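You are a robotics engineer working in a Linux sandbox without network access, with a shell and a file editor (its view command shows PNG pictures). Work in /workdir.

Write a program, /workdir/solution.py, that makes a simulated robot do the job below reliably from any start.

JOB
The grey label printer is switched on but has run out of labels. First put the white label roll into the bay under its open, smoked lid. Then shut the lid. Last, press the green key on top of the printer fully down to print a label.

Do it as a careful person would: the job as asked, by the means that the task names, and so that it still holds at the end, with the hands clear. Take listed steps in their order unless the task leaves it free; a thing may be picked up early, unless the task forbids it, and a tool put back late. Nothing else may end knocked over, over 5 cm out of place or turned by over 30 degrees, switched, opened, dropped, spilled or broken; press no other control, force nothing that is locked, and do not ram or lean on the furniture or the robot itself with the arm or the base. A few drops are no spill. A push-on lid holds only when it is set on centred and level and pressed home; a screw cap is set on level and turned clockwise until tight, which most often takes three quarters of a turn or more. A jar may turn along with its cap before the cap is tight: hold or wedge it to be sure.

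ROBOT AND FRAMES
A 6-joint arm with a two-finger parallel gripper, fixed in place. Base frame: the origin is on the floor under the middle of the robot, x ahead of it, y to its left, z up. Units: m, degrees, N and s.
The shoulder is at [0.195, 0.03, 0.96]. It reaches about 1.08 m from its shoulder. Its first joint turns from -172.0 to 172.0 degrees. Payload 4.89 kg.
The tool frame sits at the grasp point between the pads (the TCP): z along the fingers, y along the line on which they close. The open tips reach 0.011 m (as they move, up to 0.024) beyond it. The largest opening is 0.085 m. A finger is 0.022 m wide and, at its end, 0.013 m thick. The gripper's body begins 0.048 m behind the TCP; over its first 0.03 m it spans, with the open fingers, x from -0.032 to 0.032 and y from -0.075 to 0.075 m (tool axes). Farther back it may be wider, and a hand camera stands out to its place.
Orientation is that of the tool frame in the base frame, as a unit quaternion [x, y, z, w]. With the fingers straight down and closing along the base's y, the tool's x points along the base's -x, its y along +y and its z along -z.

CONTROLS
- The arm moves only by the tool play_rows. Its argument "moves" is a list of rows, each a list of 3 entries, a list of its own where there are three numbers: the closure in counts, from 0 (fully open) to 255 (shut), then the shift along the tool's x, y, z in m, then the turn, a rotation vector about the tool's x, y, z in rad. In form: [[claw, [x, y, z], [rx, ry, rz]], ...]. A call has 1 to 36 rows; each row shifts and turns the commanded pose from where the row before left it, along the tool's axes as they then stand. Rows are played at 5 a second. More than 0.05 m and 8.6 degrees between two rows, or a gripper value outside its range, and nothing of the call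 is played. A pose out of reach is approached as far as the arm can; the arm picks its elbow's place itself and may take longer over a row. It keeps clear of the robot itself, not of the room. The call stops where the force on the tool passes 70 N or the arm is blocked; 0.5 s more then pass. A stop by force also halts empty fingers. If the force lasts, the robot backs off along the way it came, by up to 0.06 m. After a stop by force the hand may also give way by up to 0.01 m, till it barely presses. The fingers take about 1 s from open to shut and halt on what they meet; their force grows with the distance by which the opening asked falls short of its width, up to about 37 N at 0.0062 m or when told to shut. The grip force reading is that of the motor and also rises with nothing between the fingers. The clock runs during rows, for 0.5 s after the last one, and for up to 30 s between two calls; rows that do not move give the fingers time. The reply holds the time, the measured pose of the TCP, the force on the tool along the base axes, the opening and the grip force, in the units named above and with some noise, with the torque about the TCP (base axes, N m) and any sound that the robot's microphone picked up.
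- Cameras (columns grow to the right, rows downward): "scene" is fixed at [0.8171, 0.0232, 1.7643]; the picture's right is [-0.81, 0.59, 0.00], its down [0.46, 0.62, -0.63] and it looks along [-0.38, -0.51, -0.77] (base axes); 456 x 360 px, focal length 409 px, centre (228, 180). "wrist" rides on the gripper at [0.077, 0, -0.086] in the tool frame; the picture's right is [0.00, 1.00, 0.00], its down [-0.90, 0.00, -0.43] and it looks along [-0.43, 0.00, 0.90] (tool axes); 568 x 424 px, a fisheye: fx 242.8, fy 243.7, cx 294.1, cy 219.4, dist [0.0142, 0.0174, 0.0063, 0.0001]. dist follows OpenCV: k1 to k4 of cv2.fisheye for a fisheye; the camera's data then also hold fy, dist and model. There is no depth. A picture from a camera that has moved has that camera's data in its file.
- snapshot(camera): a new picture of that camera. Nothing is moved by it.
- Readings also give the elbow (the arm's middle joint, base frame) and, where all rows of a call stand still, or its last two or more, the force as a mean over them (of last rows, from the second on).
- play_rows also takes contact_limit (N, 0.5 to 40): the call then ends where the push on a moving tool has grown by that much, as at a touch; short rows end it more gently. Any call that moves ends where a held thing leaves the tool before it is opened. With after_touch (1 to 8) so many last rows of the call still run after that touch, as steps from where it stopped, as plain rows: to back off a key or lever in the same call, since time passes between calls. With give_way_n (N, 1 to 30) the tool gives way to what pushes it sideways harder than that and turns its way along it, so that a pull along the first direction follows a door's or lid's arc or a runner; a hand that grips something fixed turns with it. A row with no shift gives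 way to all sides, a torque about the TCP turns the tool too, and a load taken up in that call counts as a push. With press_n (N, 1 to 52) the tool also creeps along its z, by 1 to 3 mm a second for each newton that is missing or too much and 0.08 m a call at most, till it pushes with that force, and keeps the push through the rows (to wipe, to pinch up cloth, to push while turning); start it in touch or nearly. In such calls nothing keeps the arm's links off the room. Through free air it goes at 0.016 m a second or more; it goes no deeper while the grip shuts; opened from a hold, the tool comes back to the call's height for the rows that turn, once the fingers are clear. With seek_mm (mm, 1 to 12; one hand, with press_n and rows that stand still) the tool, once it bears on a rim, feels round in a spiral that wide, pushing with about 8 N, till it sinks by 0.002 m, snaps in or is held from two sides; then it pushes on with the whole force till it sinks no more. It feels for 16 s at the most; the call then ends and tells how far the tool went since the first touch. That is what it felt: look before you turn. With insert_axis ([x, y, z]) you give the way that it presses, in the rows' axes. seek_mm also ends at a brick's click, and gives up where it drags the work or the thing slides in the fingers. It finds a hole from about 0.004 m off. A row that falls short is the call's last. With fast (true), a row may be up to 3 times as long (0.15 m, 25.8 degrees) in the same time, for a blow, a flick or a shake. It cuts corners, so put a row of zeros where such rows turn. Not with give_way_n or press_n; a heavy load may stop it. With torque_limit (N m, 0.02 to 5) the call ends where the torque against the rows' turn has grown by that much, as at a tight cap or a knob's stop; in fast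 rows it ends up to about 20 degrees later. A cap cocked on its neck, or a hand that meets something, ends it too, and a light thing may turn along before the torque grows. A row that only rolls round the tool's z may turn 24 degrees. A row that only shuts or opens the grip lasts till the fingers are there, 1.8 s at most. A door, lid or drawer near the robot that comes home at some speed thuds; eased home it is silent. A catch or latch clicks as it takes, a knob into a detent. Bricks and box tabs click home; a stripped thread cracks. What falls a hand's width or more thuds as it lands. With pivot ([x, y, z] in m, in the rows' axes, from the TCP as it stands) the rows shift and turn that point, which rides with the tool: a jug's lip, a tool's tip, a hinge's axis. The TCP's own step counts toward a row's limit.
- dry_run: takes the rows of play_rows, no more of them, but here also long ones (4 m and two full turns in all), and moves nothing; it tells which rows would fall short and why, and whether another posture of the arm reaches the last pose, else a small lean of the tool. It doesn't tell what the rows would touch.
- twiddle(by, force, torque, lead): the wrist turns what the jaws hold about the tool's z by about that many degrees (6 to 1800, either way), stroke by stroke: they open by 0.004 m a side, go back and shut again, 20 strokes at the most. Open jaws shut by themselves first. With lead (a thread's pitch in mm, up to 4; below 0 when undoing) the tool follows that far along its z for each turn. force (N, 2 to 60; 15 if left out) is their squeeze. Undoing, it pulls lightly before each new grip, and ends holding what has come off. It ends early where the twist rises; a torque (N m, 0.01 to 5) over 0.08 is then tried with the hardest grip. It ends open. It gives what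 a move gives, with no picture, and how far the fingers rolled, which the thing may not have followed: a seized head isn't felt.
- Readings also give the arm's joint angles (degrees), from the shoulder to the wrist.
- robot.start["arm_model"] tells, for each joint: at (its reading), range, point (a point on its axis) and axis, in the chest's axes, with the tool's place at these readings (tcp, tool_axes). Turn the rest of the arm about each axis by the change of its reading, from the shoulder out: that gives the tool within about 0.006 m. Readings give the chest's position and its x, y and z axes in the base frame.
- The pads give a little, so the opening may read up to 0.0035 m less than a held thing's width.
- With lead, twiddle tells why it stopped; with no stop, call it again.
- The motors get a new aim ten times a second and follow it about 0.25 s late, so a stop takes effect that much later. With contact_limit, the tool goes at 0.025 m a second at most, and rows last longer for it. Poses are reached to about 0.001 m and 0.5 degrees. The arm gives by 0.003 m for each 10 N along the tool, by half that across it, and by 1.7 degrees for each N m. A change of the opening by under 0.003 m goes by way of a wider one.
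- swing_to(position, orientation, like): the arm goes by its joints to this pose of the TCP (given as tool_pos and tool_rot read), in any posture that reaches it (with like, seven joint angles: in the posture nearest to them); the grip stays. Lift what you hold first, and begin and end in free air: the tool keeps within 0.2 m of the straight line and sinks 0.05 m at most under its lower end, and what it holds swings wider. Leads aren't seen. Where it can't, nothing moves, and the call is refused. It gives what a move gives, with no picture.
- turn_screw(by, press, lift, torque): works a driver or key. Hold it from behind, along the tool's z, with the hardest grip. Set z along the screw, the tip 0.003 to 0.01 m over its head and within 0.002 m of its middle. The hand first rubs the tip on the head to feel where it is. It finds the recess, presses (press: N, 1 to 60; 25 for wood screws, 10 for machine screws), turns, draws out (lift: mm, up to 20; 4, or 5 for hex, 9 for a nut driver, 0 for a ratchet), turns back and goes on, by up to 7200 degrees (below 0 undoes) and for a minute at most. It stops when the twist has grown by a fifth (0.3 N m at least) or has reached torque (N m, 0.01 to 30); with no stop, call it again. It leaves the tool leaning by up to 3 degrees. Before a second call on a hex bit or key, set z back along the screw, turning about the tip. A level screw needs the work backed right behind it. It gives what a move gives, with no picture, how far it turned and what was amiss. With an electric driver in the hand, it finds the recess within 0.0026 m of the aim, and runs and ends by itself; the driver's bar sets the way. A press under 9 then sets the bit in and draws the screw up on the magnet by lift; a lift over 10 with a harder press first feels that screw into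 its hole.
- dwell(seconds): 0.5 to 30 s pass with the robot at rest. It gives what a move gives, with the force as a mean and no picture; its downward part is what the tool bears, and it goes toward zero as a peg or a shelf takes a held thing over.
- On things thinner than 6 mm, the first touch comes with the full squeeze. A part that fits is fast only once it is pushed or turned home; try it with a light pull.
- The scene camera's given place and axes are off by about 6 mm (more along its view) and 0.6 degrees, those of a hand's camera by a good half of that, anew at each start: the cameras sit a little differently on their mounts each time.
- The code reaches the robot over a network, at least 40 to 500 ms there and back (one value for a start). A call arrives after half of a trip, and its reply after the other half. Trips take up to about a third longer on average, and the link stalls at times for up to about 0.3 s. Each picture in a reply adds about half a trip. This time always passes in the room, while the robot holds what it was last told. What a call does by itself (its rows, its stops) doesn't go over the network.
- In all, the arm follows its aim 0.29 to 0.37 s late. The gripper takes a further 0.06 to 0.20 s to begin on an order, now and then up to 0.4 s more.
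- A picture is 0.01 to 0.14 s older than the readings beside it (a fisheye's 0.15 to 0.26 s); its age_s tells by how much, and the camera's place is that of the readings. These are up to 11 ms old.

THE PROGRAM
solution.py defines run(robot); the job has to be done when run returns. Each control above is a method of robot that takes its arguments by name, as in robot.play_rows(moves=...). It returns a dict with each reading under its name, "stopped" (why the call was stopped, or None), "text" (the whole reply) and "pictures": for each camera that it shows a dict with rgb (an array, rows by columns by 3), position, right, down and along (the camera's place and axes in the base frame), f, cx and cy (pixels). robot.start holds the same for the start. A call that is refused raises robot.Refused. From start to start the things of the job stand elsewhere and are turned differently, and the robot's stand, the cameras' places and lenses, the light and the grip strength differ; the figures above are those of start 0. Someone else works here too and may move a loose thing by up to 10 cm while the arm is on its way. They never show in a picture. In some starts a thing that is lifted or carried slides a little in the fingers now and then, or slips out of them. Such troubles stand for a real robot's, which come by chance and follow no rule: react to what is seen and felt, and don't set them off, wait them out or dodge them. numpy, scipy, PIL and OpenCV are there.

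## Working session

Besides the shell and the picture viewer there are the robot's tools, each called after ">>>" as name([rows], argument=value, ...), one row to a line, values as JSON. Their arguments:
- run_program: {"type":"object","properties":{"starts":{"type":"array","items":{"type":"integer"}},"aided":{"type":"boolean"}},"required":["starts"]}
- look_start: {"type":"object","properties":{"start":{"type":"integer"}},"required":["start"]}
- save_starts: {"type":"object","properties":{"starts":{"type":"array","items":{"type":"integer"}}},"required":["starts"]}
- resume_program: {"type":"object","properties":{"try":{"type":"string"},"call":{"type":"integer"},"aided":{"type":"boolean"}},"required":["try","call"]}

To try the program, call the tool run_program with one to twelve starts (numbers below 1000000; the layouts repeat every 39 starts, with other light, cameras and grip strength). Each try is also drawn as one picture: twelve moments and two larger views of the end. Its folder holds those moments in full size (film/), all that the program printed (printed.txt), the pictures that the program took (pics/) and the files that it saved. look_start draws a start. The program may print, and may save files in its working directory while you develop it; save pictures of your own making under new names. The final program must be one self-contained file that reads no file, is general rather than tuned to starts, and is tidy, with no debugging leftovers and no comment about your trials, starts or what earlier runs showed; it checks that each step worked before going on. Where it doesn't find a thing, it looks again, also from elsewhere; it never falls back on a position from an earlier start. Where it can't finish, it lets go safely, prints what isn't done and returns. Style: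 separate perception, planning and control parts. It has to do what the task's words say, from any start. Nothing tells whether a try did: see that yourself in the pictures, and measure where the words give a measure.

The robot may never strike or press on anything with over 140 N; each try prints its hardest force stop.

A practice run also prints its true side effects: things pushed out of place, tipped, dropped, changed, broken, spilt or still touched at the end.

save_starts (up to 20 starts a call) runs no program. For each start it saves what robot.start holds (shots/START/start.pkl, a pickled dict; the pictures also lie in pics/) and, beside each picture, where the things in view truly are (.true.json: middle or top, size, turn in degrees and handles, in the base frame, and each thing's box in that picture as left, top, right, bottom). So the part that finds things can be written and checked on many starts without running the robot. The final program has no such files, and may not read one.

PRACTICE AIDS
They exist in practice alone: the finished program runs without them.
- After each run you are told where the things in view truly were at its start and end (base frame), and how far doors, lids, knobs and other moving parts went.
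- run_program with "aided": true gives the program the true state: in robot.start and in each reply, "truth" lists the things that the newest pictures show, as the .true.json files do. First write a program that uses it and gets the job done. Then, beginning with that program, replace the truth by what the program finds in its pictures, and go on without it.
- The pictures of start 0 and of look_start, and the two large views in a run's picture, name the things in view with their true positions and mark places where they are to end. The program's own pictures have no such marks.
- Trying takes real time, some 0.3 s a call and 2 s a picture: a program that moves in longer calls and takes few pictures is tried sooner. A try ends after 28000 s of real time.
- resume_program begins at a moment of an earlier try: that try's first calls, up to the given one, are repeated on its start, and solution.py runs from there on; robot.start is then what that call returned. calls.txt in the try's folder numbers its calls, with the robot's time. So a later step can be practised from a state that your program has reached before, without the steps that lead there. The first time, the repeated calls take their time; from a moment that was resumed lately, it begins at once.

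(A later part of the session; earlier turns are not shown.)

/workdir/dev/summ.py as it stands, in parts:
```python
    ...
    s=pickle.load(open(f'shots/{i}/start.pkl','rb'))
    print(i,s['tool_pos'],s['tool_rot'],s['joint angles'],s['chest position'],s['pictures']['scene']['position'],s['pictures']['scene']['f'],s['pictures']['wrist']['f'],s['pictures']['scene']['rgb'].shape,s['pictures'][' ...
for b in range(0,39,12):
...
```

View /workdir/dev/t.png

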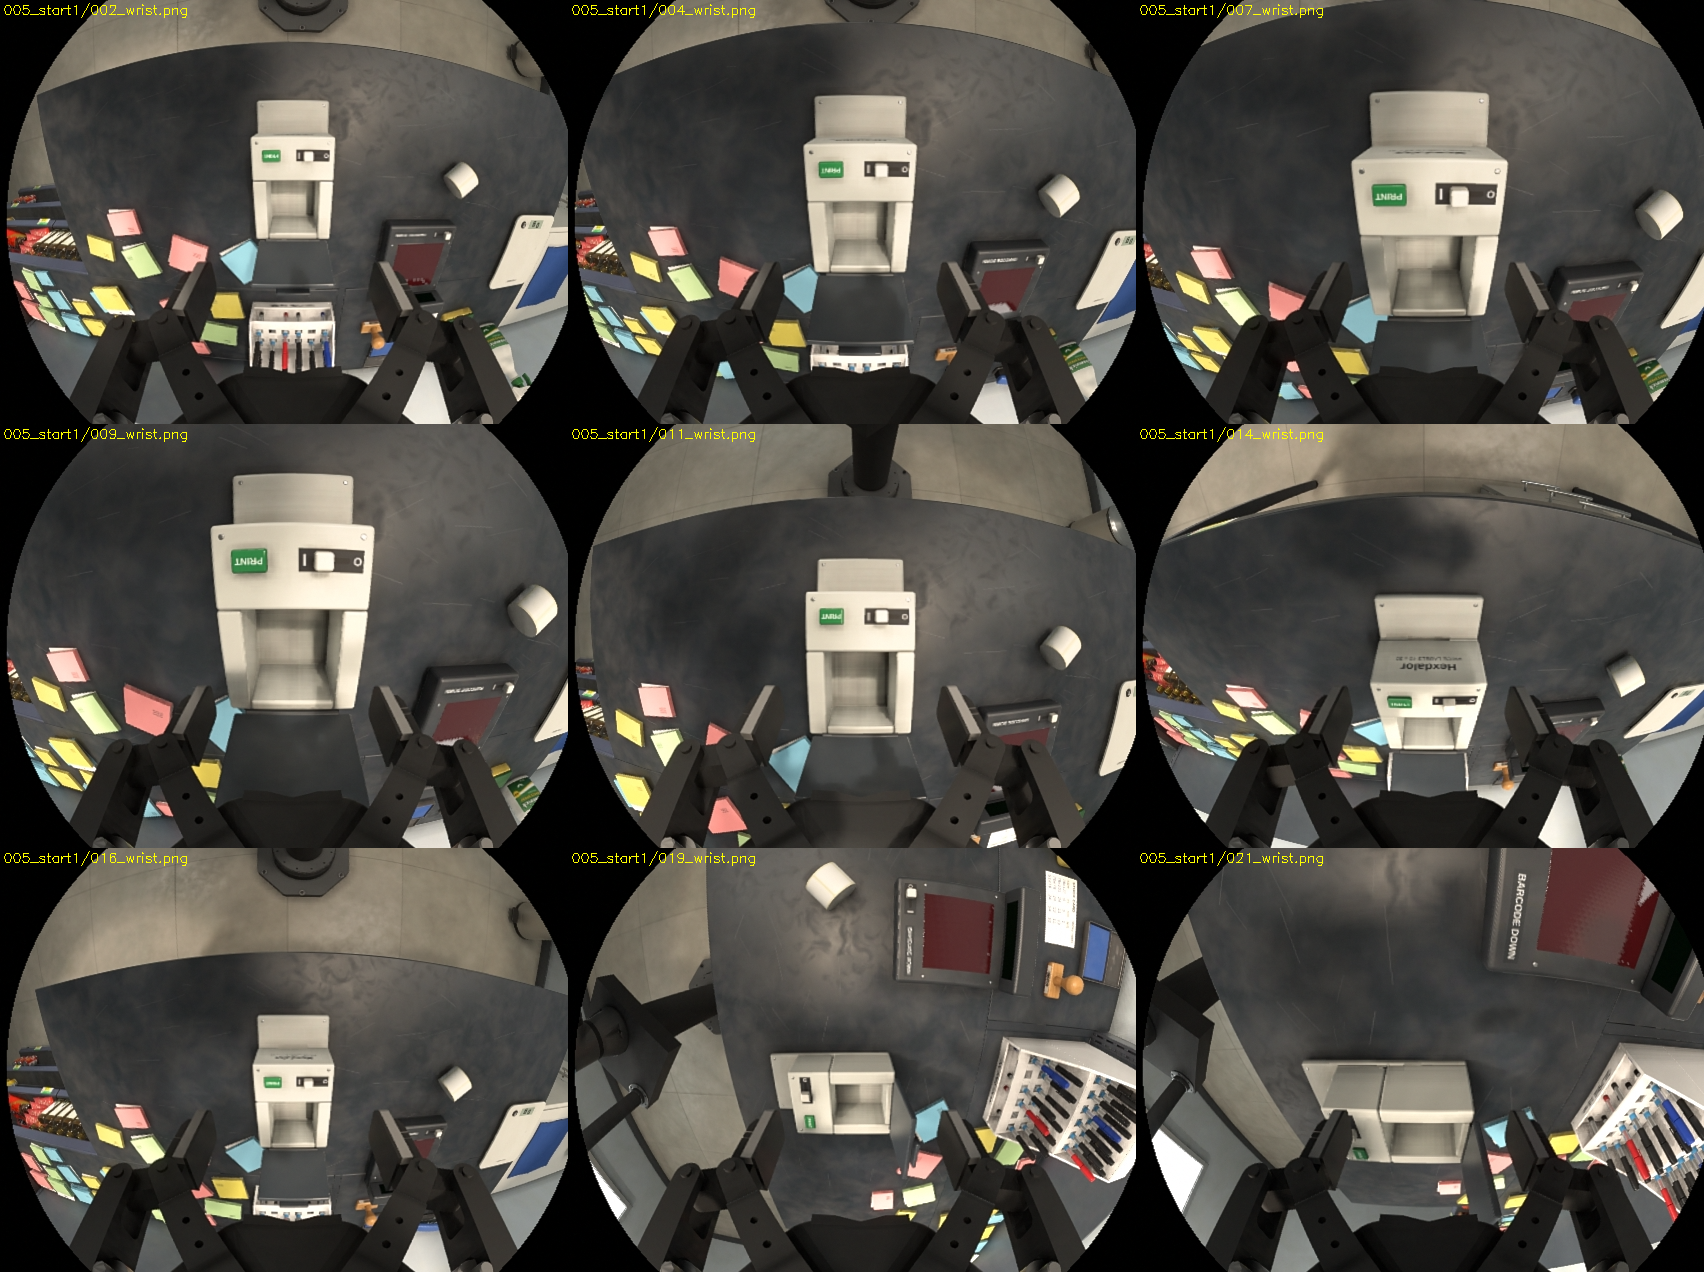

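View /workdir/dev/t2.png

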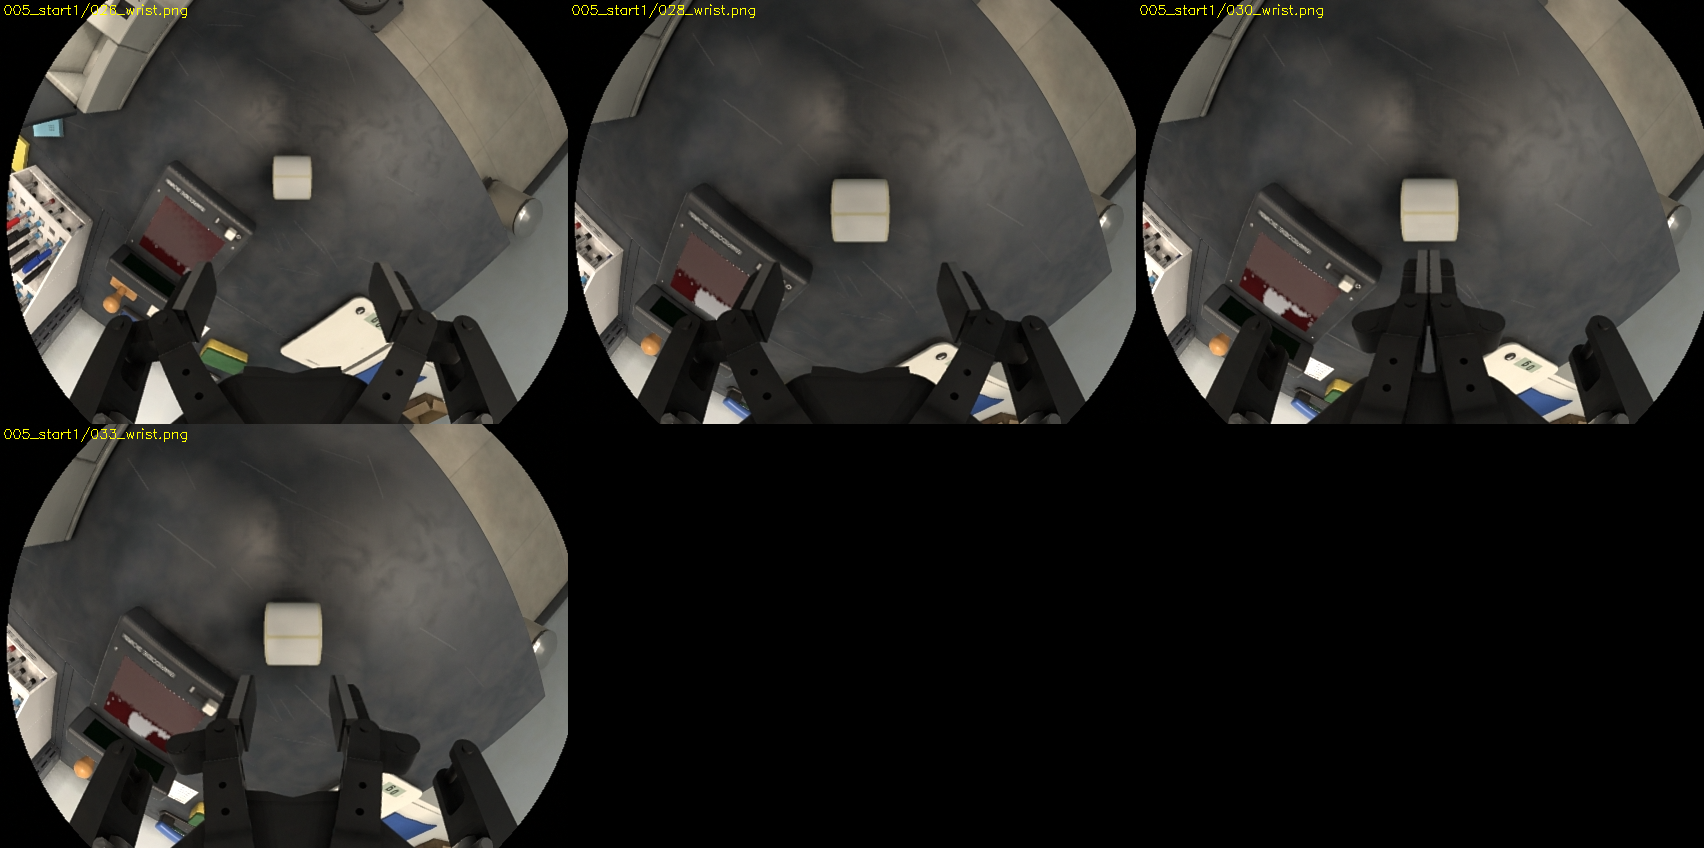

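```bash
cd /workdir; cat > dev/cam.py <<'E'
import numpy as np, cv2, json, pickle
def load(path):
    p=json.load(open(path.replace('.png','.json'))); p={k:(np.array(v) if isinstance(v,list) else v) for k,v in p.items()}
    p['rgb']=cv2.imread(path)[:,:,::-1].copy(); return p
def project(p,X):
    d=np.asarray(X,float)-p['position']; x=d@p['right']; y=d@p['down']; z=d@p['along']
    if 'dist' in p:
        r=np.hypot(x,y); th=np.arctan2(r,z); k=p['dist']; t2=th*th
        s=th*(1+t2*(k[0]+t2*(k[1]+t2*(k[2]+t2*k[3]))))/np.maximum(r,1e-9)
        return np.stack([p['cx']+p['f']*x*s,p['cy']+p['fy']*y*s],-1)
    return np.stack([p['cx']+p['f']*x/z,p['cy']+p['f']*y/z],-1)
def rect(p,O,a,b,ra,rb,res):
    A=np.arange(ra[0],ra[1],res);B=np.arange(rb[0],rb[1],res)
    X=O+A[None,:,None]*a+B[:,None,None]*b
    uv=project(p,X).astype(np.float32)
    return cv2.remap(p['rgb'],uv[...,0],uv[...,1],cv2.INTER_CUBIC)
def grid(im,ra,rb,res,step=0.01):
    im=im.copy()
    for v in np.arange(np.ceil(ra[0]/step)*step,ra[1],step):
        u=int(round((v-ra[0])/res)); im[:,u]=im[:,u]*0.7+np.array([255,0,0])*0.3
        cv2.putText(im,'%d'%round(v*1000),(u-10,10),0,0.35,(255,255,0),1)
    for v in np.arange(np.ceil(rb[0]/step)*step,rb[1],step):
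        u=int(round((v-rb[0])/res)); 
        if u<im.shape[0]: im[u]=im[u]*0.7+np.array([255,0,0])*0.3
        cv2.putText(im,'%d'%round(v*1000),(0,u),0,0.35,(255,255,0),1)
    return im
E
cat > dev/m1.py <<'E'
import sys; sys.path.insert(0,'dev')
from cam import *
ex=np.array([-1,-1,0])/2**.5; ey=np.array([1,-1,0])/2**.5
C=np.array([0.4844,-0.555,0.998])
out=[]
for n in ['004','009','019']:
    p=load(f'runs/005_start1/pics/{n}_wrist.png')
    ra=(-0.07,0.07);rb=(-0.11,0.12)
    out.append(grid(rect(p,C,-ex,ey,ra,rb,0.00025),ra,rb,0.00025))
cv2.imwrite('dev/t.png',np.hstack(out)[:,:,::-1])
E
python3 dev/m1.py
```

```text
Traceback (most recent call last):
  File "/workdir/dev/m1.py", line 9, in <module>
    out.append(grid(rect(p,C,-ex,ey,ra,rb,0.00025),ra,rb,0.00025))
               ~~~~^^^^^^^^^^^^^^^^^^^^^^^^^^^^^^^^^^^^^^^^^^^^^^
  File "/workdir/dev/cam.py", line 20, in grid
    u=int(round((v-ra[0])/res)); im[:,u]=im[:,u]*0.7+np.array([255,0,0])*0.3
                                         ~~^^^^^
IndexError: index 560 is out of bounds for axis 1 with size 560
```

View /workdir/dev/t.png

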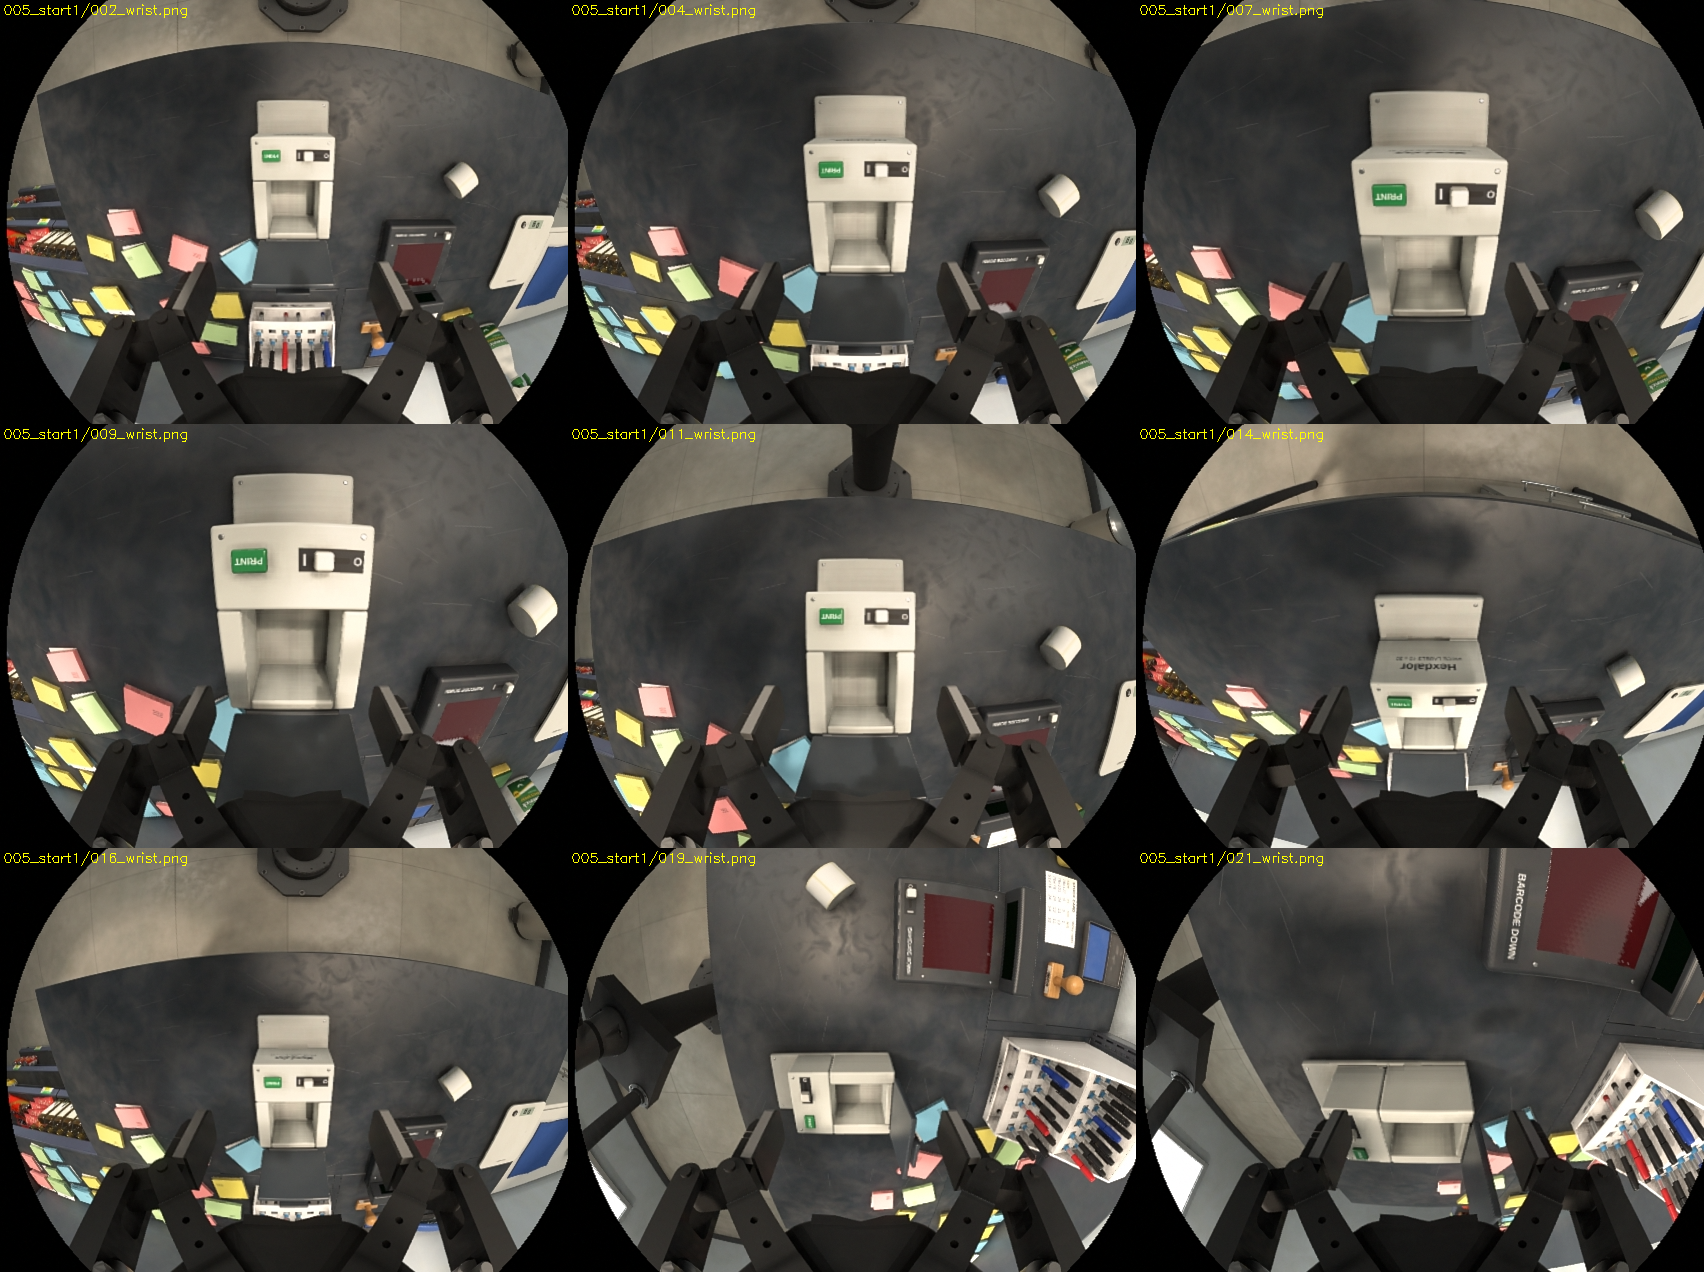

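```bash
cd /workdir; sed -i 's/u=int(round((v-ra\[0\])\/res)); im/u=min(im.shape[1]-1,int(round((v-ra[0])\/res))); im/' dev/cam.py; python3 dev/m1.py && echo ok
```

```text
ok
```

View /workdir/dev/t.png

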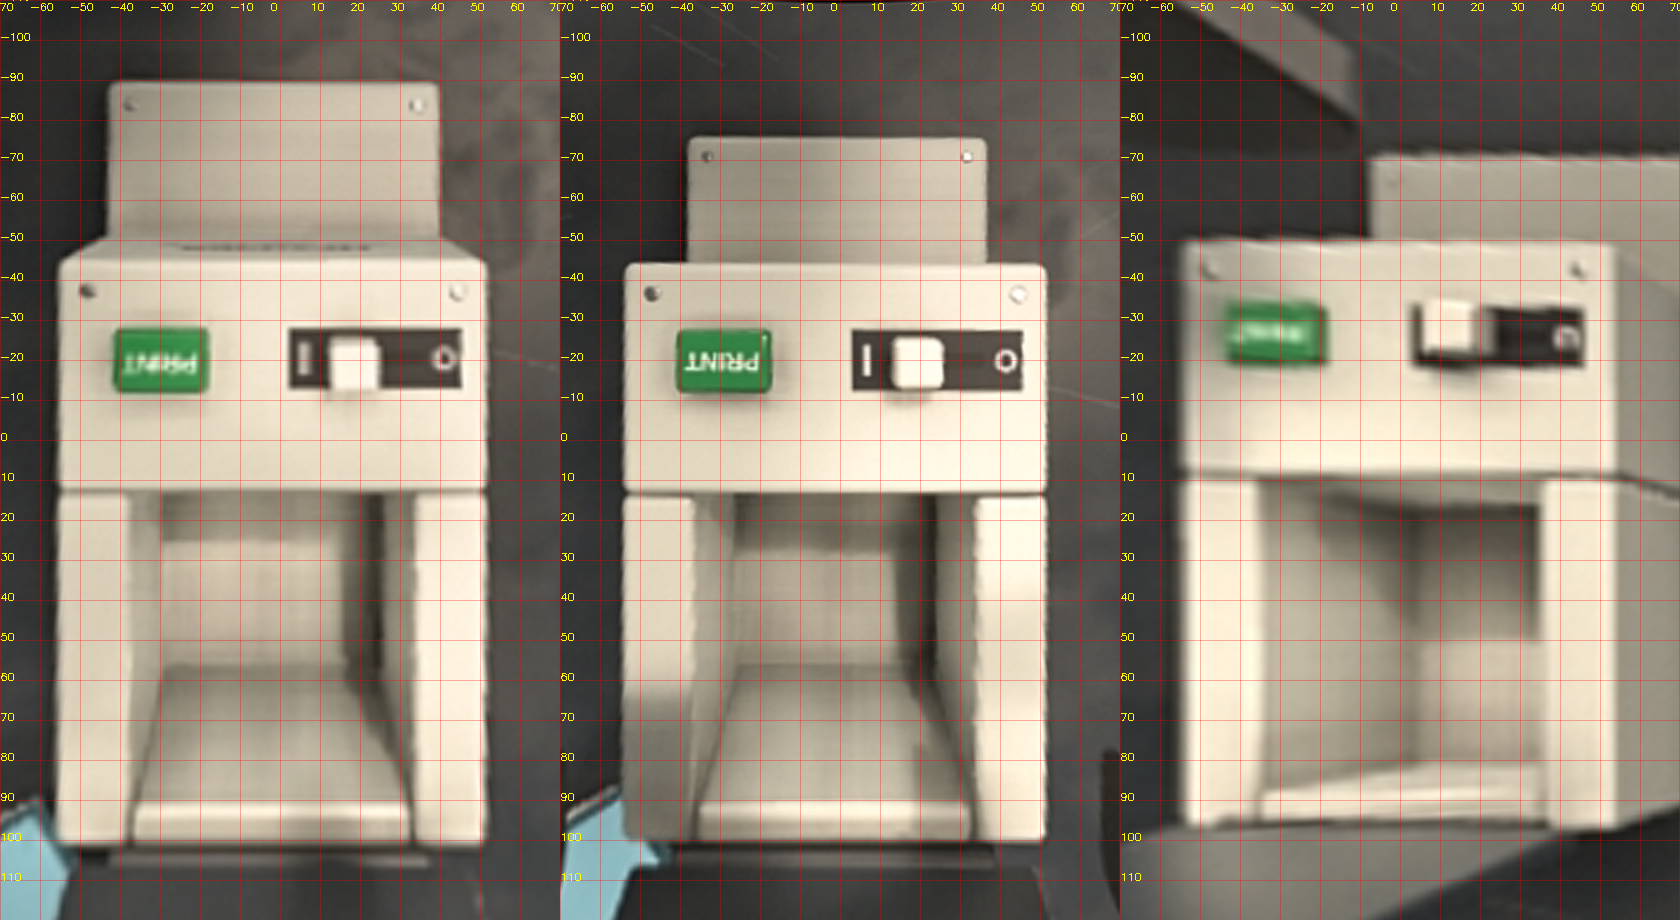

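```bash
cd /workdir; cat > dev/head.py <<'E'
import numpy as np, pickle
from scipy.spatial.transform import Rotation as Rot
np.set_printoptions(precision=4,suppress=True,linewidth=200)
def pose(r): return np.array(r['tool_pos']), Rot.from_quat(r['tool_rot'])
def down(heading, tilt=0.0):
    h=np.array([np.cos(heading),np.sin(heading),0]); z=np.array([0,0,-1.]); x=-h
    R=Rot.from_matrix(np.column_stack([x,np.cross(z,x),z]))
    return R*Rot.from_rotvec([0,tilt,0])
def rows_to(p0,R0,p1,R1,claw,step=0.045,ang=8.0):
    rv=(R0.inv()*R1).as_rotvec()
    n=int(max(1,np.ceil(np.linalg.norm(p1-p0)/step),np.ceil(np.degrees(np.linalg.norm(rv))/ang)))
    rows=[];R=R0
    for i in range(n):
        rows.append([claw,R.inv().apply((p1-p0)/n).tolist(),(rv/n).tolist()]);R=R*Rot.from_rotvec(rv/n)
    return rows
Z=lambda c:[c,[0,0,0],[0,0,0]]
ex=np.array([-1,-1,0])/2**.5; ey=np.array([1,-1,0])/2**.5; H=-np.pi/4
class A:
    def __init__(s,robot):
        s.robot=robot; s.r=robot.start; s.claw=0
        s.T={t['name']:t for t in s.r['truth']}
        key=np.array(s.T['print key']['handles'][0]); s.C=key-0.028*ex+0.025*ey; s.C[2]=0.92
    def P(s,x,y,z): return s.C+x*ex+y*ey+np.array([0,0,z])
    def show(s,tag,p=None,R=None):
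        q,Q=pose(s.r); d=q-s.C
        print(tag,'t',s.r['t'],'loc',np.round(np.array([d@ex,d@ey,d[2]])*1000,1),'err',None if p is None else np.round((q-p)*1000,1),None if R is None else np.round(np.degrees((R.inv()*Q).as_rotvec()),2),'F',s.r['contact_force'],s.r.get('mean force'),'M',s.r['moment'],'gap',s.r['finger_gap'],s.r['grip_force'],s.r['stopped'],[ (k,v) for k,v in s.r.items() if k not in ('t','tool_pos','tool_rot','contact_force','mean force','moment','finger_gap','grip_force','stopped','text','pictures','truth','joint angles','elbow','chest position','chest axes',"joints allow a turn about the tool's z of")])
    def go(s,p,R,claw=None,zeros=0,tag='go',step=0.045,**kw):
        if claw is not None: s.claw=claw
        p0,R0=pose(s.r)
        s.r=s.robot.play_rows(moves=rows_to(p0,R0,np.array(p),R,s.claw,step)+[Z(s.claw)]*zeros,**kw); s.show(tag,p,R)
    def dwell(s,t=0.5,p=None,R=None):
        s.r=s.robot.dwell(seconds=t); s.show('  dwell',p,R)
    def grip(s,c):
        s.claw=c; s.r=s.robot.play_rows(moves=[Z(c)]); s.show('grip %d'%c)
    def snap(s,cam='wrist'):
        q=s.robot.snapshot(camera=cam)
        for t in q.get('truth',[]):
            if t['name']=='label printer lid': print('   lid',t['now'])
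            if t['name']=='label roll': d=np.array(t['centre'])-s.C; print('   roll',np.round(np.array([d@ex,d@ey,d[2]])*1000),t['yaw'],t['tilt'])
        return q
E
cat dev/head.py - > solution.py <<'E'
def run(robot):
    a=A(robot); P=a.P; R=down(H)
    p=P(0,0,0.3); a.go(p,R)
    for i in range(4): a.dwell(0.5,p,R)
    p=P(0,-0.1,0.2); a.go(p,R)
    a.r=robot.play_rows(moves=[Z(0)]); a.show('zero',p,R)
    for i in range(3): a.dwell(0.5,p,R)
    p=P(0,0,0.3); a.go(p,R)
    a.go(p,R); 
    for i in range(2): a.dwell(0.5,p,R)
    a.go(p,R); a.dwell(0.5,p,R)
    a.go(p,R); a.dwell(0.5,p,R)
    for k in range(4):
        p=p+0.0005*ex; a.r=robot.play_rows(moves=[[0,[0,-0.0005,0],[0,0,0]]]); a.show('tiny',p,R)
    for c in (40,80,100,110,120,130,140,128,126,124,200,255): a.grip(c)
    a.go(P(-0.12,0,0.2),R,zeros=1)
    a.go(P(-0.12,0,0.04),R,zeros=1)
    a.go(P(-0.12,0,0.0),R,step=0.005,contact_limit=4,tag='touch closed'); print(a.r['text']); a.dwell()
    a.go(P(-0.12,0,0.035),R,zeros=1); a.grip(125)
    a.go(P(-0.12,0,0.0),R,step=0.005,contact_limit=4,tag='touch 43'); a.dwell()
    a.go(P(-0.12,0,0.035),R,zeros=1); a.grip(0)
    a.go(P(-0.12,0,0.0),R,step=0.005,contact_limit=4,tag='touch open'); a.dwell()
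    a.go(P(-0.12,0,0.25),R,claw=255)
    a.go(P(0,0.14,0.25),R); a.snap()
    a.go(P(0,0.14,0.18),R,zeros=2); a.snap();a.snap('scene')
    for y in (0.125,0.115,0.105,0.095,0.085,0.075,0.065):
        a.go(P(0,y,0.18),R,step=0.005,contact_limit=15); a.dwell(1.0); a.snap('scene')
    a.go(P(0,0.065,0.28),R); a.dwell(2); a.snap('scene');a.snap()
E
```

```text
(no output)
```

>>> run_program(starts=[12], aided=true)

```text
start 12: the program ran to its end; ended at 97 s after 77 calls; force stops 0; side effects: none; picture: runs/006_start12/film.png
truly, at the start (base frame, m): label roll middle [0.6, -0.109, 0.945], turned 73.0 degrees; roll bay top [0.484, -0.484, 0.932], turned -135.0 degrees; label printer lid middle [0.523, -0.523, 1.048], turned to 95.0 degrees (shut 0.0, open 105.0); print key middle [0.412, -0.451, 1.0], slid to -0.0 (shut 0.0, open 0.002); label printer switch middle [0.446, -0.417, 1.004], slid to 0.012 (shut 0.0, open 0.012)
truly, at the end (base frame, m): label roll middle [0.6, -0.109, 0.945], turned 73.0 degrees; roll bay top [0.475, -0.491, 0.932], turned -131.0 degrees; label printer lid middle [0.493, -0.506, 1.04], turned to 54.3 degrees (shut 0.0, open 105.0); print key middle [0.4, -0.464, 1.0], slid to -0.0 (shut 0.0, open 0.002); label printer switch middle [0.431, -0.427, 1.004], slid to 0.012 (shut 0.0, open 0.012); label printer middle [0.437, -0.459, 0.959], turned -131.0 degrees; pen cap middle [0.698, -0.68, 1.049], turned -41.0 degrees; square sticky note pack middle [0.521, -0.65, 0.925], turned -102.0 degrees; pen cap middle [0.72, -0.703, 1.049], turned -119.0 degrees; square sticky note pack middle [0.425, -0.733, 0.925], turned -156.0 degrees; barcode reader switch middle [0.74, -0.325, 0.962], slid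 to 0.0 (shut 0.0, open 0.012); barcode reader middle [0.76, -0.414, 0.961], turned -135.0 degrees; square sticky note pack middle [0.566, -0.785, 0.925], turned -131.0 degrees; pen stand middle [0.747, -0.749, 1.032], turned -135.0 degrees; small sticky note pack middle [0.274, -0.776, 0.925], turned -130.0 degrees
truly, parts that move: label printer lid turns from 0 (shut) to 105 (open) degrees: 95 at the start, 54.3 to 95.3 on the way, 54.3 at the end; print key slides from 0 (shut) to 2 (open) mm: -0 at the start, -0 to -0 on the way, -0 at the end; label printer switch slides from 0 (shut) to 12 (open) mm: 12 at the start, 12 to 12 on the way, 12 at the end; barcode reader switch slides from 0 (shut) to 12 (open) mm: 0 at the start, 0 to 0 on the way, 0 at the end
well t 72.5 loc [ -2.5 124.7 180.7] err None None F [-0.3, 0.7, -0.4] [0.13, 0.17, 0.06] M [0.01, 0.02, -0.01] gap 0.0 24.5 None []
   roll [-347. -134.   25.] 73.0 0
   lid 94.0
go t 74.3 loc [ -0.7 114.  178.8] err [-0.2  1.2 -1.2] [-0.32  0.13  0.39] F [-0.4, 0.9, 0.4] None M [-0.02, -0.04, -0.05] gap 0.0 25.1 None []
  dwell t 76.0 loc [ -0.7 113.9 178.9] err None None F [0.6, 0.0, -0.4] [-0.04, -0.07, -0.06] M [-0.01, 0.03, 0.0] gap 0.0 25.1 None []
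   roll [-347. -134.   25.] 73.0 0
   lid 87.2
go t 77.5 loc [  0.1 104.3 179.3] err [-0.6  0.4 -0.7] [ 0.23 -0.34 -0.08] F [0.6, 0.2, -0.7] None M [-0.02, 0.02, -0.01] gap 0.0 25.1 None []
  dwell t 79.2 loc [ -0.1 104.2 179.2] err None None F [-0.2, 0.0, -0.1] [0.28, -0.03, 0.08] M [0.0, 0.02, 0.02] gap 0.0 24.9 None []
   roll [-347. -134.   25.] 73.0 0
   lid 80.8
go t 80.6 loc [  0.3  95.9 179.7] err [ 0.4 -0.8 -0.3] [ 0.15  0.06 -0.08] F [0.6, 0.8, 0.4] None M [0.0, 0.01, 0.02] gap 0.0 25.3 None []
  dwell t 82.2 loc [  0.1  96.1 179.8] err None None F [-0.3, 0.1, 0.3] [0.03, -0.09, -0.03] M [-0.01, 0.05, -0.01] gap 0.0 24.7 None []
   roll [-347. -134.   25.] 73.0 0
   lid 75.3
go t 83.8 loc [  0.4  85.  180.7] err [-0.3 -0.3  0.7] [-0.32  0.13 -0.08] F [0.3, 1.1, -0.4] None M [0.0, 0.0, -0.05] gap 0.0 24.9 None []
  dwell t 85.5 loc [  0.4  84.9 180.6] err None None F [0.1, 0.2, 0.5] [0.24, 0.11, -0.06] M [0.03, 0.0, 0.0] gap 0.0 24.9 None []
   roll [-347. -134.   25.] 73.0 0
   lid 67.4
go t 86.9 loc [ -0.6  75.3 179.5] err [ 0.7  0.2 -0.5] [ 0.15  0.06 -0.08] F [0.1, -0.3, -0.1] None M [-0.01, -0.02, 0.02] gap 0.0 25.0 None []
  dwell t 88.6 loc [ -0.6  75.4 179.4] err None None F [0.4, 0.1, 0.2] [-0.01, 0.15, -0.08] M [-0.01, 0.05, 0.01] gap 0.0 24.9 None []
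   roll [-347. -134.   25.] 73.0 0
   lid 60.8
go t 90.2 loc [  0.4  65.7 181.2] err [ 0.2 -0.8  1.2] [ 0.15  0.06 -0.08] F [0.2, -0.3, -1.1] None M [0.03, -0.03, -0.02] gap 0.0 25.0 None []
  dwell t 91.8 loc [  0.4  65.7 181.2] err None None F [-1.3, -0.5, -0.1] [0.09, -0.12, -0.07] M [0.02, -0.03, 0.02] gap 0.0 24.8 None []
   roll [-347. -134.   25.] 73.0 0
   lid 54.3
go t 93.4 loc [  1.9  61.3 278.4] err [-3.9  1.2 -1.6] [-0.13 -0.32  0.28] F [-0.6, -0.5, -0.2] None M [-0.04, -0.01, 0.02] gap 0.0 25.4 None []
  dwell t 96.0 loc [  1.9  61.3 278.4] err None None F [-0.3, 0.5, 0.6] [0.13, -0.08, -0.02] M [-0.03, 0.0, 0.04] gap 0.0 25.2 None []
   roll [-347. -134.   25.] 73.0 0
   lid 54.3
   roll [-347. -134.   25.] 73.0 0
   lid 54.3
```

```bash
cd /workdir; cat $(ls -d runs/* | tail -1)/printed.txt
```

```text
go t 2.6 loc [ -0.5  -0.3 301.8] err [0.1 0.6 1.8] [-0.11  0.04  0.13] F [-0.3, 0.1, -0.2] None M [0.02, 0.0, 0.0] gap 0.0854 0.1 None []
  dwell t 3.7 loc [ -0.4  -0.7 301.6] err [-0.3  0.8  1.6] [-0.04 -0.11  0.03] F [0.4, 0.4, -0.4] [-0.03, -0.15, 0.11] M [-0.04, -0.02, -0.01] gap 0.0854 0.0 None []
  dwell t 4.9 loc [ -0.4  -0.7 301.6] err [-0.3  0.8  1.6] [-0.04 -0.11  0.03] F [-0.3, 0.8, -0.1] [0.17, -0.09, 0.11] M [0.03, -0.02, 0.0] gap 0.0854 0.1 None []
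  dwell t 6.0 loc [ -0.4  -0.7 301.6] err [-0.3  0.8  1.6] [-0.04 -0.11  0.03] F [-0.1, -0.1, -0.6] [0.13, -0.09, 0.01] M [0.0, 0.0, 0.0] gap 0.0854 0.1 None []
  dwell t 7.1 loc [ -0.4  -0.7 301.6] err [-0.3  0.8  1.6] [-0.04 -0.11  0.03] F [0.3, -0.1, 0.8] [-0.07, 0.33, -0.23] M [0.0, 0.02, -0.04] gap 0.0854 0.1 None []
go t 8.7 loc [ -0.2 -97.2 198.5] err [ 2.1 -1.8 -1.5] [-0.09 -0.21  0.03] F [0.2, -0.1, -0.2] None M [-0.02, 0.0, 0.0] gap 0.0854 0.1 None []
zero t 9.7 loc [ -0.4 -97.  198.7] err [ 2.4 -1.8 -1.3] [-0.04 -0.11  0.03] F [-0.4, 0.4, -0.6] [-0.04, 0.32, -0.16] M [-0.03, 0.0, 0.0] gap 0.0854 0.1 None []
  dwell t 10.8 loc [ -0.4 -97.  198.7] err [ 2.4 -1.8 -1.3] [-0.04 -0.11  0.03] F [-0.5, 0.6, 0.0] [-0.2, 0.17, 0.21] M [0.03, 0.01, 0.05] gap 0.0854 0.0 None []
  dwell t 12.0 loc [ -0.4 -97.  198.7] err [ 2.4 -1.8 -1.3] [-0.04 -0.11  0.03] F [-0.7, -0.5, 0.1] [0.08, -0.08, -0.05] M [0.02, 0.0, 0.03] gap 0.0854 0.0 None []
  dwell t 13.1 loc [ -0.4 -97.  198.7] err [ 2.4 -1.8 -1.3] [-0.04 -0.11  0.03] F [0.2, 0.1, 0.1] [-0.11, 0.12, 0.19] M [0.01, 0.03, 0.01] gap 0.0854 0.1 None []
go t 14.7 loc [ -0.5  -1.7 296.7] err [-0.9  1.6 -3.3] [0.09 0.21 0.03] F [-0.1, 0.2, 0.1] None M [-0.01, 0.02, 0.05] gap 0.0854 0.0 None []
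go t 15.7 loc [  0.6   0.3 301.1] err [-0.2 -0.6  1.1] [0.04 0.11 0.13] F [-1.0, -0.2, -0.8] None M [-0.02, -0.02, -0.01] gap 0.0854 0.1 None []
  dwell t 16.8 loc [  0.6   0.2 300.9] err [-0.3 -0.5  0.9] [-0.02  0.26  0.13] F [0.6, -0.4, 0.3] [0.06, -0.2, -0.04] M [0.01, -0.05, -0.02] gap 0.0854 0.0 None []
  dwell t 18.0 loc [  0.6   0.2 300.9] err [-0.3 -0.5  0.9] [-0.02  0.26  0.13] F [0.0, 0.1, 0.4] [-0.02, 0.12, -0.01] M [-0.01, 0.02, 0.01] gap 0.0854 0.1 None []
go t 19.0 loc [  0.5  -0.  300.4] err [-0.4 -0.3  0.4] [ 0.02 -0.26 -0.44] F [0.2, -0.3, 0.2] None M [0.01, 0.03, 0.05] gap 0.0854 0.1 None []
  dwell t 20.1 loc [  0.6   0.  300.5] err [-0.4 -0.4  0.5] [ 0.02 -0.26 -0.44] F [-0.1, 1.0, 0.0] [-0.1, 0.07, -0.13] M [0.01, 0.0, 0.02] gap 0.0854 0.1 None []
go t 21.1 loc [ -0.5  -1.  300.9] err [-0.4  1.1  0.9] [0.04 0.11 0.18] F [-0.4, 0.2, 0.1] None M [0.0, 0.01, -0.01] gap 0.0854 0.0 None []
  dwell t 22.3 loc [ -0.3  -0.8 300.7] err [-0.4  0.8  0.7] [-0.02  0.26  0.18] F [-0.1, -0.3, -0.4] [0.08, -0.12, -0.11] M [0.0, 0.0, 0.0] gap 0.0854 0.1 None []
tiny t 23.3 loc [ -0.3  -0.8 300.7] err [-0.   1.1  0.7] [-0.02  0.26  0.18] F [0.5, -0.9, 0.2] None M [0.03, -0.01, 0.04] gap 0.0854 0.2 None []
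tiny t 24.3 loc [  0.7  -0.8 301.8] err [-0.4  0.8  1.8] [-0.02  0.26  0.18] F [0.2, 0.0, 0.0] None M [0.01, -0.01, -0.04] gap 0.0854 0.1 None []
tiny t 25.3 loc [  1.7  -0.8 301.9] err [-0.7  0.4  1.9] [-0.02  0.26  0.18] F [0.2, 0.2, -0.4] None M [0.01, -0.01, 0.0] gap 0.0854 0.0 None []
tiny t 26.2 loc [  1.7  -0.8 301.8] err [-0.4  0.8  1.8] [-0.02  0.26  0.18] F [0.2, 0.6, -1.1] None M [-0.01, -0.02, 0.02] gap 0.0854 0.0 None []
grip 40 t 27.6 loc [  1.7  -0.8 301.9] err None None F [0.3, -0.5, -0.1] [0.17, -0.08, -0.12] M [0.01, 0.0, 0.04] gap 0.0723 0.1 None []
grip 80 t 28.8 loc [  1.7  -0.8 301.9] err None None F [-0.7, -0.3, -0.6] [0.18, 0.13, 0.02] M [0.0, 0.01, -0.02] gap 0.0583 0.0 None []
grip 100 t 30.1 loc [  1.8  -0.7 301.9] err None None F [0.1, 0.0, 0.7] [0.18, 0.05, -0.23] M [0.0, -0.02, 0.03] gap 0.0524 0.1 None []
grip 110 t 31.7 loc [  1.8  -0.7 302. ] err None None F [0.4, 0.5, -0.3] [0.13, 0.14, 0.12] M [0.04, 0.0, 0.01] gap 0.0486 0.1 None []
grip 120 t 33.4 loc [  1.8  -0.7 302. ] err None None F [0.4, -0.4, 0.1] [0.09, 0.0, 0.1] M [-0.02, -0.01, -0.01] gap 0.045 0.0 None []
grip 130 t 35.0 loc [  1.8  -0.7 301.9] err None None F [0.2, 0.0, -0.6] [-0.02, 0.02, -0.08] M [0.01, -0.01, -0.02] gap 0.0424 0.1 None []
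grip 140 t 36.6 loc [  1.8  -0.7 302. ] err None None F [-0.8, -1.1, 0.2] [-0.2, 0.03, -0.18] M [-0.01, 0.01, -0.02] gap 0.0387 0.0 None []
grip 128 t 37.8 loc [  1.8  -0.7 302. ] err None None F [-0.8, 0.4, 1.0] [0.02, -0.03, -0.09] M [0.0, 0.03, 0.0] gap 0.0427 0.1 None []
grip 126 t 38.9 loc [  1.8  -0.7 302. ] err None None F [-0.8, 0.5, -0.3] [-0.02, -0.12, 0.16] M [-0.02, -0.02, 0.0] gap 0.0427 0.0 None []
grip 124 t 40.5 loc [  1.8  -0.7 302. ] err None None F [0.5, -0.4, 0.4] [-0.19, 0.01, 0.27] M [-0.01, -0.02, 0.0] gap 0.0445 0.1 None []
grip 200 t 42.1 loc [  1.8  -0.7 302. ] err None None F [-0.5, -0.2, -0.2] [0.15, -0.08, -0.14] M [-0.02, -0.04, -0.02] gap 0.0185 0.0 None []
grip 255 t 43.5 loc [  1.8  -0.7 302. ] err None None F [0.0, 0.2, 0.4] [-0.01, -0.21, -0.02] M [0.02, -0.01, -0.01] gap 0.0001 23.1 None []
go t 45.3 loc [-118.2   -0.6  199.2] err [-1.7 -0.9 -0.8] [ 0.02 -0.26  0.13] F [-0.4, 0.6, 0.3] None M [-0.03, -0.01, 0.0] gap 0.0001 23.5 None []
go t 47.1 loc [-124.7    2.    40.9] err [4.8 1.9 0.9] [-0.09 -0.21  0.18] F [1.2, 0.4, 0.4] None M [-0.03, -0.03, 0.01] gap 0.0001 23.7 None []
touch closed t 48.9 loc [-120.6    1.5   23.8] err [ 1.5 -0.7 23.8] [-0.12  0.3  -0.44] F [0.6, -0.5, 0.7] None M [-0.02, -0.01, 0.02] gap 0.0001 23.6 stopped in row 6: the force on the tool changed by as much as was asked; the commanded pose now lies on the row's line, as far along as the tool got [('stopped in row 6', "the force on the tool changed by as much as was asked; the commanded pose now lies on the row's line, as far along as the tool got")]
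t: 48.9
tool_pos: [0.5358, -0.3647, 0.9438]
tool_rot: [0.379, 0.925, 0.002, -0.002]
contact_force: [0.6, -0.5, 0.7]
moment: [-0.02, -0.01, 0.02]
finger_gap: 0.0001
grip_force: 23.6
joint angles: [-50.4, 18.6, 0.0, 98.2, 116.5, 89.9, -5.8]
elbow: [0.1532, -0.0979, 1.3624]
joints allow a turn about the tool's z of: [180.0, -170.0]
chest position: [-0.0001, -0.0, 0.9599]
chest axes: [[1.0, 0.0, 0.0], [0.0, 1.0, 0.0], [0.0, 0.0, 1.0]]
stopped in row 6: the force on the tool changed by as much as was asked; the commanded pose now lies on the row's line, as far along as the tool got
  dwell t 50.0 loc [-119.4    1.6   23.6] err None None F [0.3, 0.0, -0.4] [0.09, 0.01, 0.28] M [0.0, -0.01, -0.03] gap 0.0001 23.7 None []
go t 51.2 loc [-121.3   -0.5   35.8] err [0.6 1.3 0.8] [-0.09 -0.21  0.18] F [0.1, -0.1, 0.0] None M [0.02, 0.03, -0.03] gap 0.0001 23.6 None []
grip 125 t 52.8 loc [-121.3   -0.5   35.8] err None None F [-0.3, 0.3, -0.7] [-0.03, -0.1, -0.17] M [-0.03, -0.01, -0.02] gap 0.043 0.1 None []
touch 43 t 54.5 loc [-120.6   -1.2   21.9] err [-0.4  1.2 21.9] [-0.04 -0.11  0.18] F [-0.1, 0.2, 0.3] None M [-0.01, 0.01, 0.0] gap 0.043 0.2 stopped in row 5: the force on the tool changed by as much as was asked; the commanded pose now lies on the row's line, as far along as the tool got [('stopped in row 5', "the force on the tool changed by as much as was asked; the commanded pose now lies on the row's line, as far along as the tool got")]
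  dwell t 55.7 loc [-120.6   -1.2   22. ] err None None F [-0.1, -0.6, 0.8] [0.16, 0.1, 0.43] M [-0.04, 0.01, 0.01] gap 0.043 0.0 None []
go t 56.9 loc [-118.     0.5   34.8] err [-1.  -1.8 -0.2] [ 0.3   0.12 -0.33] F [-0.2, -0.3, 0.1] None M [0.01, 0.0, 0.0] gap 0.043 0.1 None []
grip 0 t 58.5 loc [-118.4    0.4   34.5] err None None F [1.3, 2.8, -0.6] [1.03, 1.42, -0.85] M [-0.03, 0.01, -0.03] gap 0.0849 0.0 None []
touch open t 60.1 loc [-119.4    1.2   23.4] err [ 0.4 -1.3 23.4] [ 0.47 -0.07  0.03] F [-0.1, -0.4, 0.1] None M [0.01, 0.04, -0.03] gap 0.0855 0.1 stopped in row 5: the force on the tool changed by as much as was asked; the commanded pose now lies on the row's line, as far along as the tool got [('stopped in row 5', "the force on the tool changed by as much as was asked; the commanded pose now lies on the row's line, as far along as the tool got")]
  dwell t 61.4 loc [-119.5    1.3   23.7] err None None F [0.7, 0.2, 0.6] [0.47, 0.29, 0.31] M [-0.04, 0.04, -0.01] gap 0.0855 0.1 None []
go t 63.4 loc [-119.1   -0.7  248.3] err [-1.1 -0.1 -1.7] [ 0.21 -0.09  0.03] F [-0.4, 0.5, 1.0] None M [-0.02, -0.01, 0.01] gap 0.0 24.7 None []
go t 66.1 loc [ -1.3 141.2 253.3] err [1.8 0.1 3.3] [-0.32  0.13 -0.08] F [0.2, 0.2, -0.2] None M [0.02, -0.02, -0.01] gap 0.0 25.1 None []
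   roll [-347. -134.   25.] 73.0 0
   lid 95.3
go t 68.8 loc [  2.7 141.  178.3] err [-1.2 -2.6 -1.7] [ 0.15  0.06 -0.08] F [-0.6, 0.3, 0.6] [0.2, -0.36, -0.39] M [-0.03, 0.02, -0.02] gap 0.0 25.3 None []
   roll [-347. -134.   25.] 73.0 0
   lid 95.3
   roll [-347. -134.   25.] 73.0 0
   lid 95.3
go t 70.8 loc [ -2.5 124.6 180.7] err [1.5 2.1 0.7] [ 0.15  0.06 -0.08] F [0.1, 0.1, 0.7] None M [0.0, -0.02, -0.06] gap 0.0 24.9 None []
  dwell t 72.5 loc [ -2.5 124.7 180.7] err None None F [-0.3, 0.7, -0.4] [0.13, 0.17, 0.06] M [0.01, 0.02, -0.01] gap 0.0 24.5 None []
   roll [-347. -134.   25.] 73.0 0
   lid 94.0
go t 74.3 loc [ -0.7 114.  178.8] err [-0.2  1.2 -1.2] [-0.32  0.13  0.39] F [-0.4, 0.9, 0.4] None M [-0.02, -0.04, -0.05] gap 0.0 25.1 None []
  dwell t 76.0 loc [ -0.7 113.9 178.9] err None None F [0.6, 0.0, -0.4] [-0.04, -0.07, -0.06] M [-0.01, 0.03, 0.0] gap 0.0 25.1 None []
   roll [-347. -134.   25.] 73.0 0
   lid 87.2
go t 77.5 loc [  0.1 104.3 179.3] err [-0.6  0.4 -0.7] [ 0.23 -0.34 -0.08] F [0.6, 0.2, -0.7] None M [-0.02, 0.02, -0.01] gap 0.0 25.1 None []
  dwell t 79.2 loc [ -0.1 104.2 179.2] err None None F [-0.2, 0.0, -0.1] [0.28, -0.03, 0.08] M [0.0, 0.02, 0.02] gap 0.0 24.9 None []
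   roll [-347. -134.   25.] 73.0 0
   lid 80.8
go t 80.6 loc [  0.3  95.9 179.7] err [ 0.4 -0.8 -0.3] [ 0.15  0.06 -0.08] F [0.6, 0.8, 0.4] None M [0.0, 0.01, 0.02] gap 0.0 25.3 None []
  dwell t 82.2 loc [  0.1  96.1 179.8] err None None F [-0.3, 0.1, 0.3] [0.03, -0.09, -0.03] M [-0.01, 0.05, -0.01] gap 0.0 24.7 None []
   roll [-347. -134.   25.] 73.0 0
   lid 75.3
go t 83.8 loc [  0.4  85.  180.7] err [-0.3 -0.3  0.7] [-0.32  0.13 -0.08] F [0.3, 1.1, -0.4] None M [0.0, 0.0, -0.05] gap 0.0 24.9 None []
  dwell t 85.5 loc [  0.4  84.9 180.6] err None None F [0.1, 0.2, 0.5] [0.24, 0.11, -0.06] M [0.03, 0.0, 0.0] gap 0.0 24.9 None []
   roll [-347. -134.   25.] 73.0 0
   lid 67.4
go t 86.9 loc [ -0.6  75.3 179.5] err [ 0.7  0.2 -0.5] [ 0.15  0.06 -0.08] F [0.1, -0.3, -0.1] None M [-0.01, -0.02, 0.02] gap 0.0 25.0 None []
  dwell t 88.6 loc [ -0.6  75.4 179.4] err None None F [0.4, 0.1, 0.2] [-0.01, 0.15, -0.08] M [-0.01, 0.05, 0.01] gap 0.0 24.9 None []
   roll [-347. -134.   25.] 73.0 0
   lid 60.8
go t 90.2 loc [  0.4  65.7 181.2] err [ 0.2 -0.8  1.2] [ 0.15  0.06 -0.08] F [0.2, -0.3, -1.1] None M [0.03, -0.03, -0.02] gap 0.0 25.0 None []
  dwell t 91.8 loc [  0.4  65.7 181.2] err None None F [-1.3, -0.5, -0.1] [0.09, -0.12, -0.07] M [0.02, -0.03, 0.02] gap 0.0 24.8 None []
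   roll [-347. -134.   25.] 73.0 0
   lid 54.3
go t 93.4 loc [  1.9  61.3 278.4] err [-3.9  1.2 -1.6] [-0.13 -0.32  0.28] F [-0.6, -0.5, -0.2] None M [-0.04, -0.01, 0.02] gap 0.0 25.4 None []
  dwell t 96.0 loc [  1.9  61.3 278.4] err None None F [-0.3, 0.5, 0.6] [0.13, -0.08, -0.02] M [-0.03, 0.0, 0.04] gap 0.0 25.2 None []
   roll [-347. -134.   25.] 73.0 0
   lid 54.3
   roll [-347. -134.   25.] 73.0 0
   lid 54.3
```

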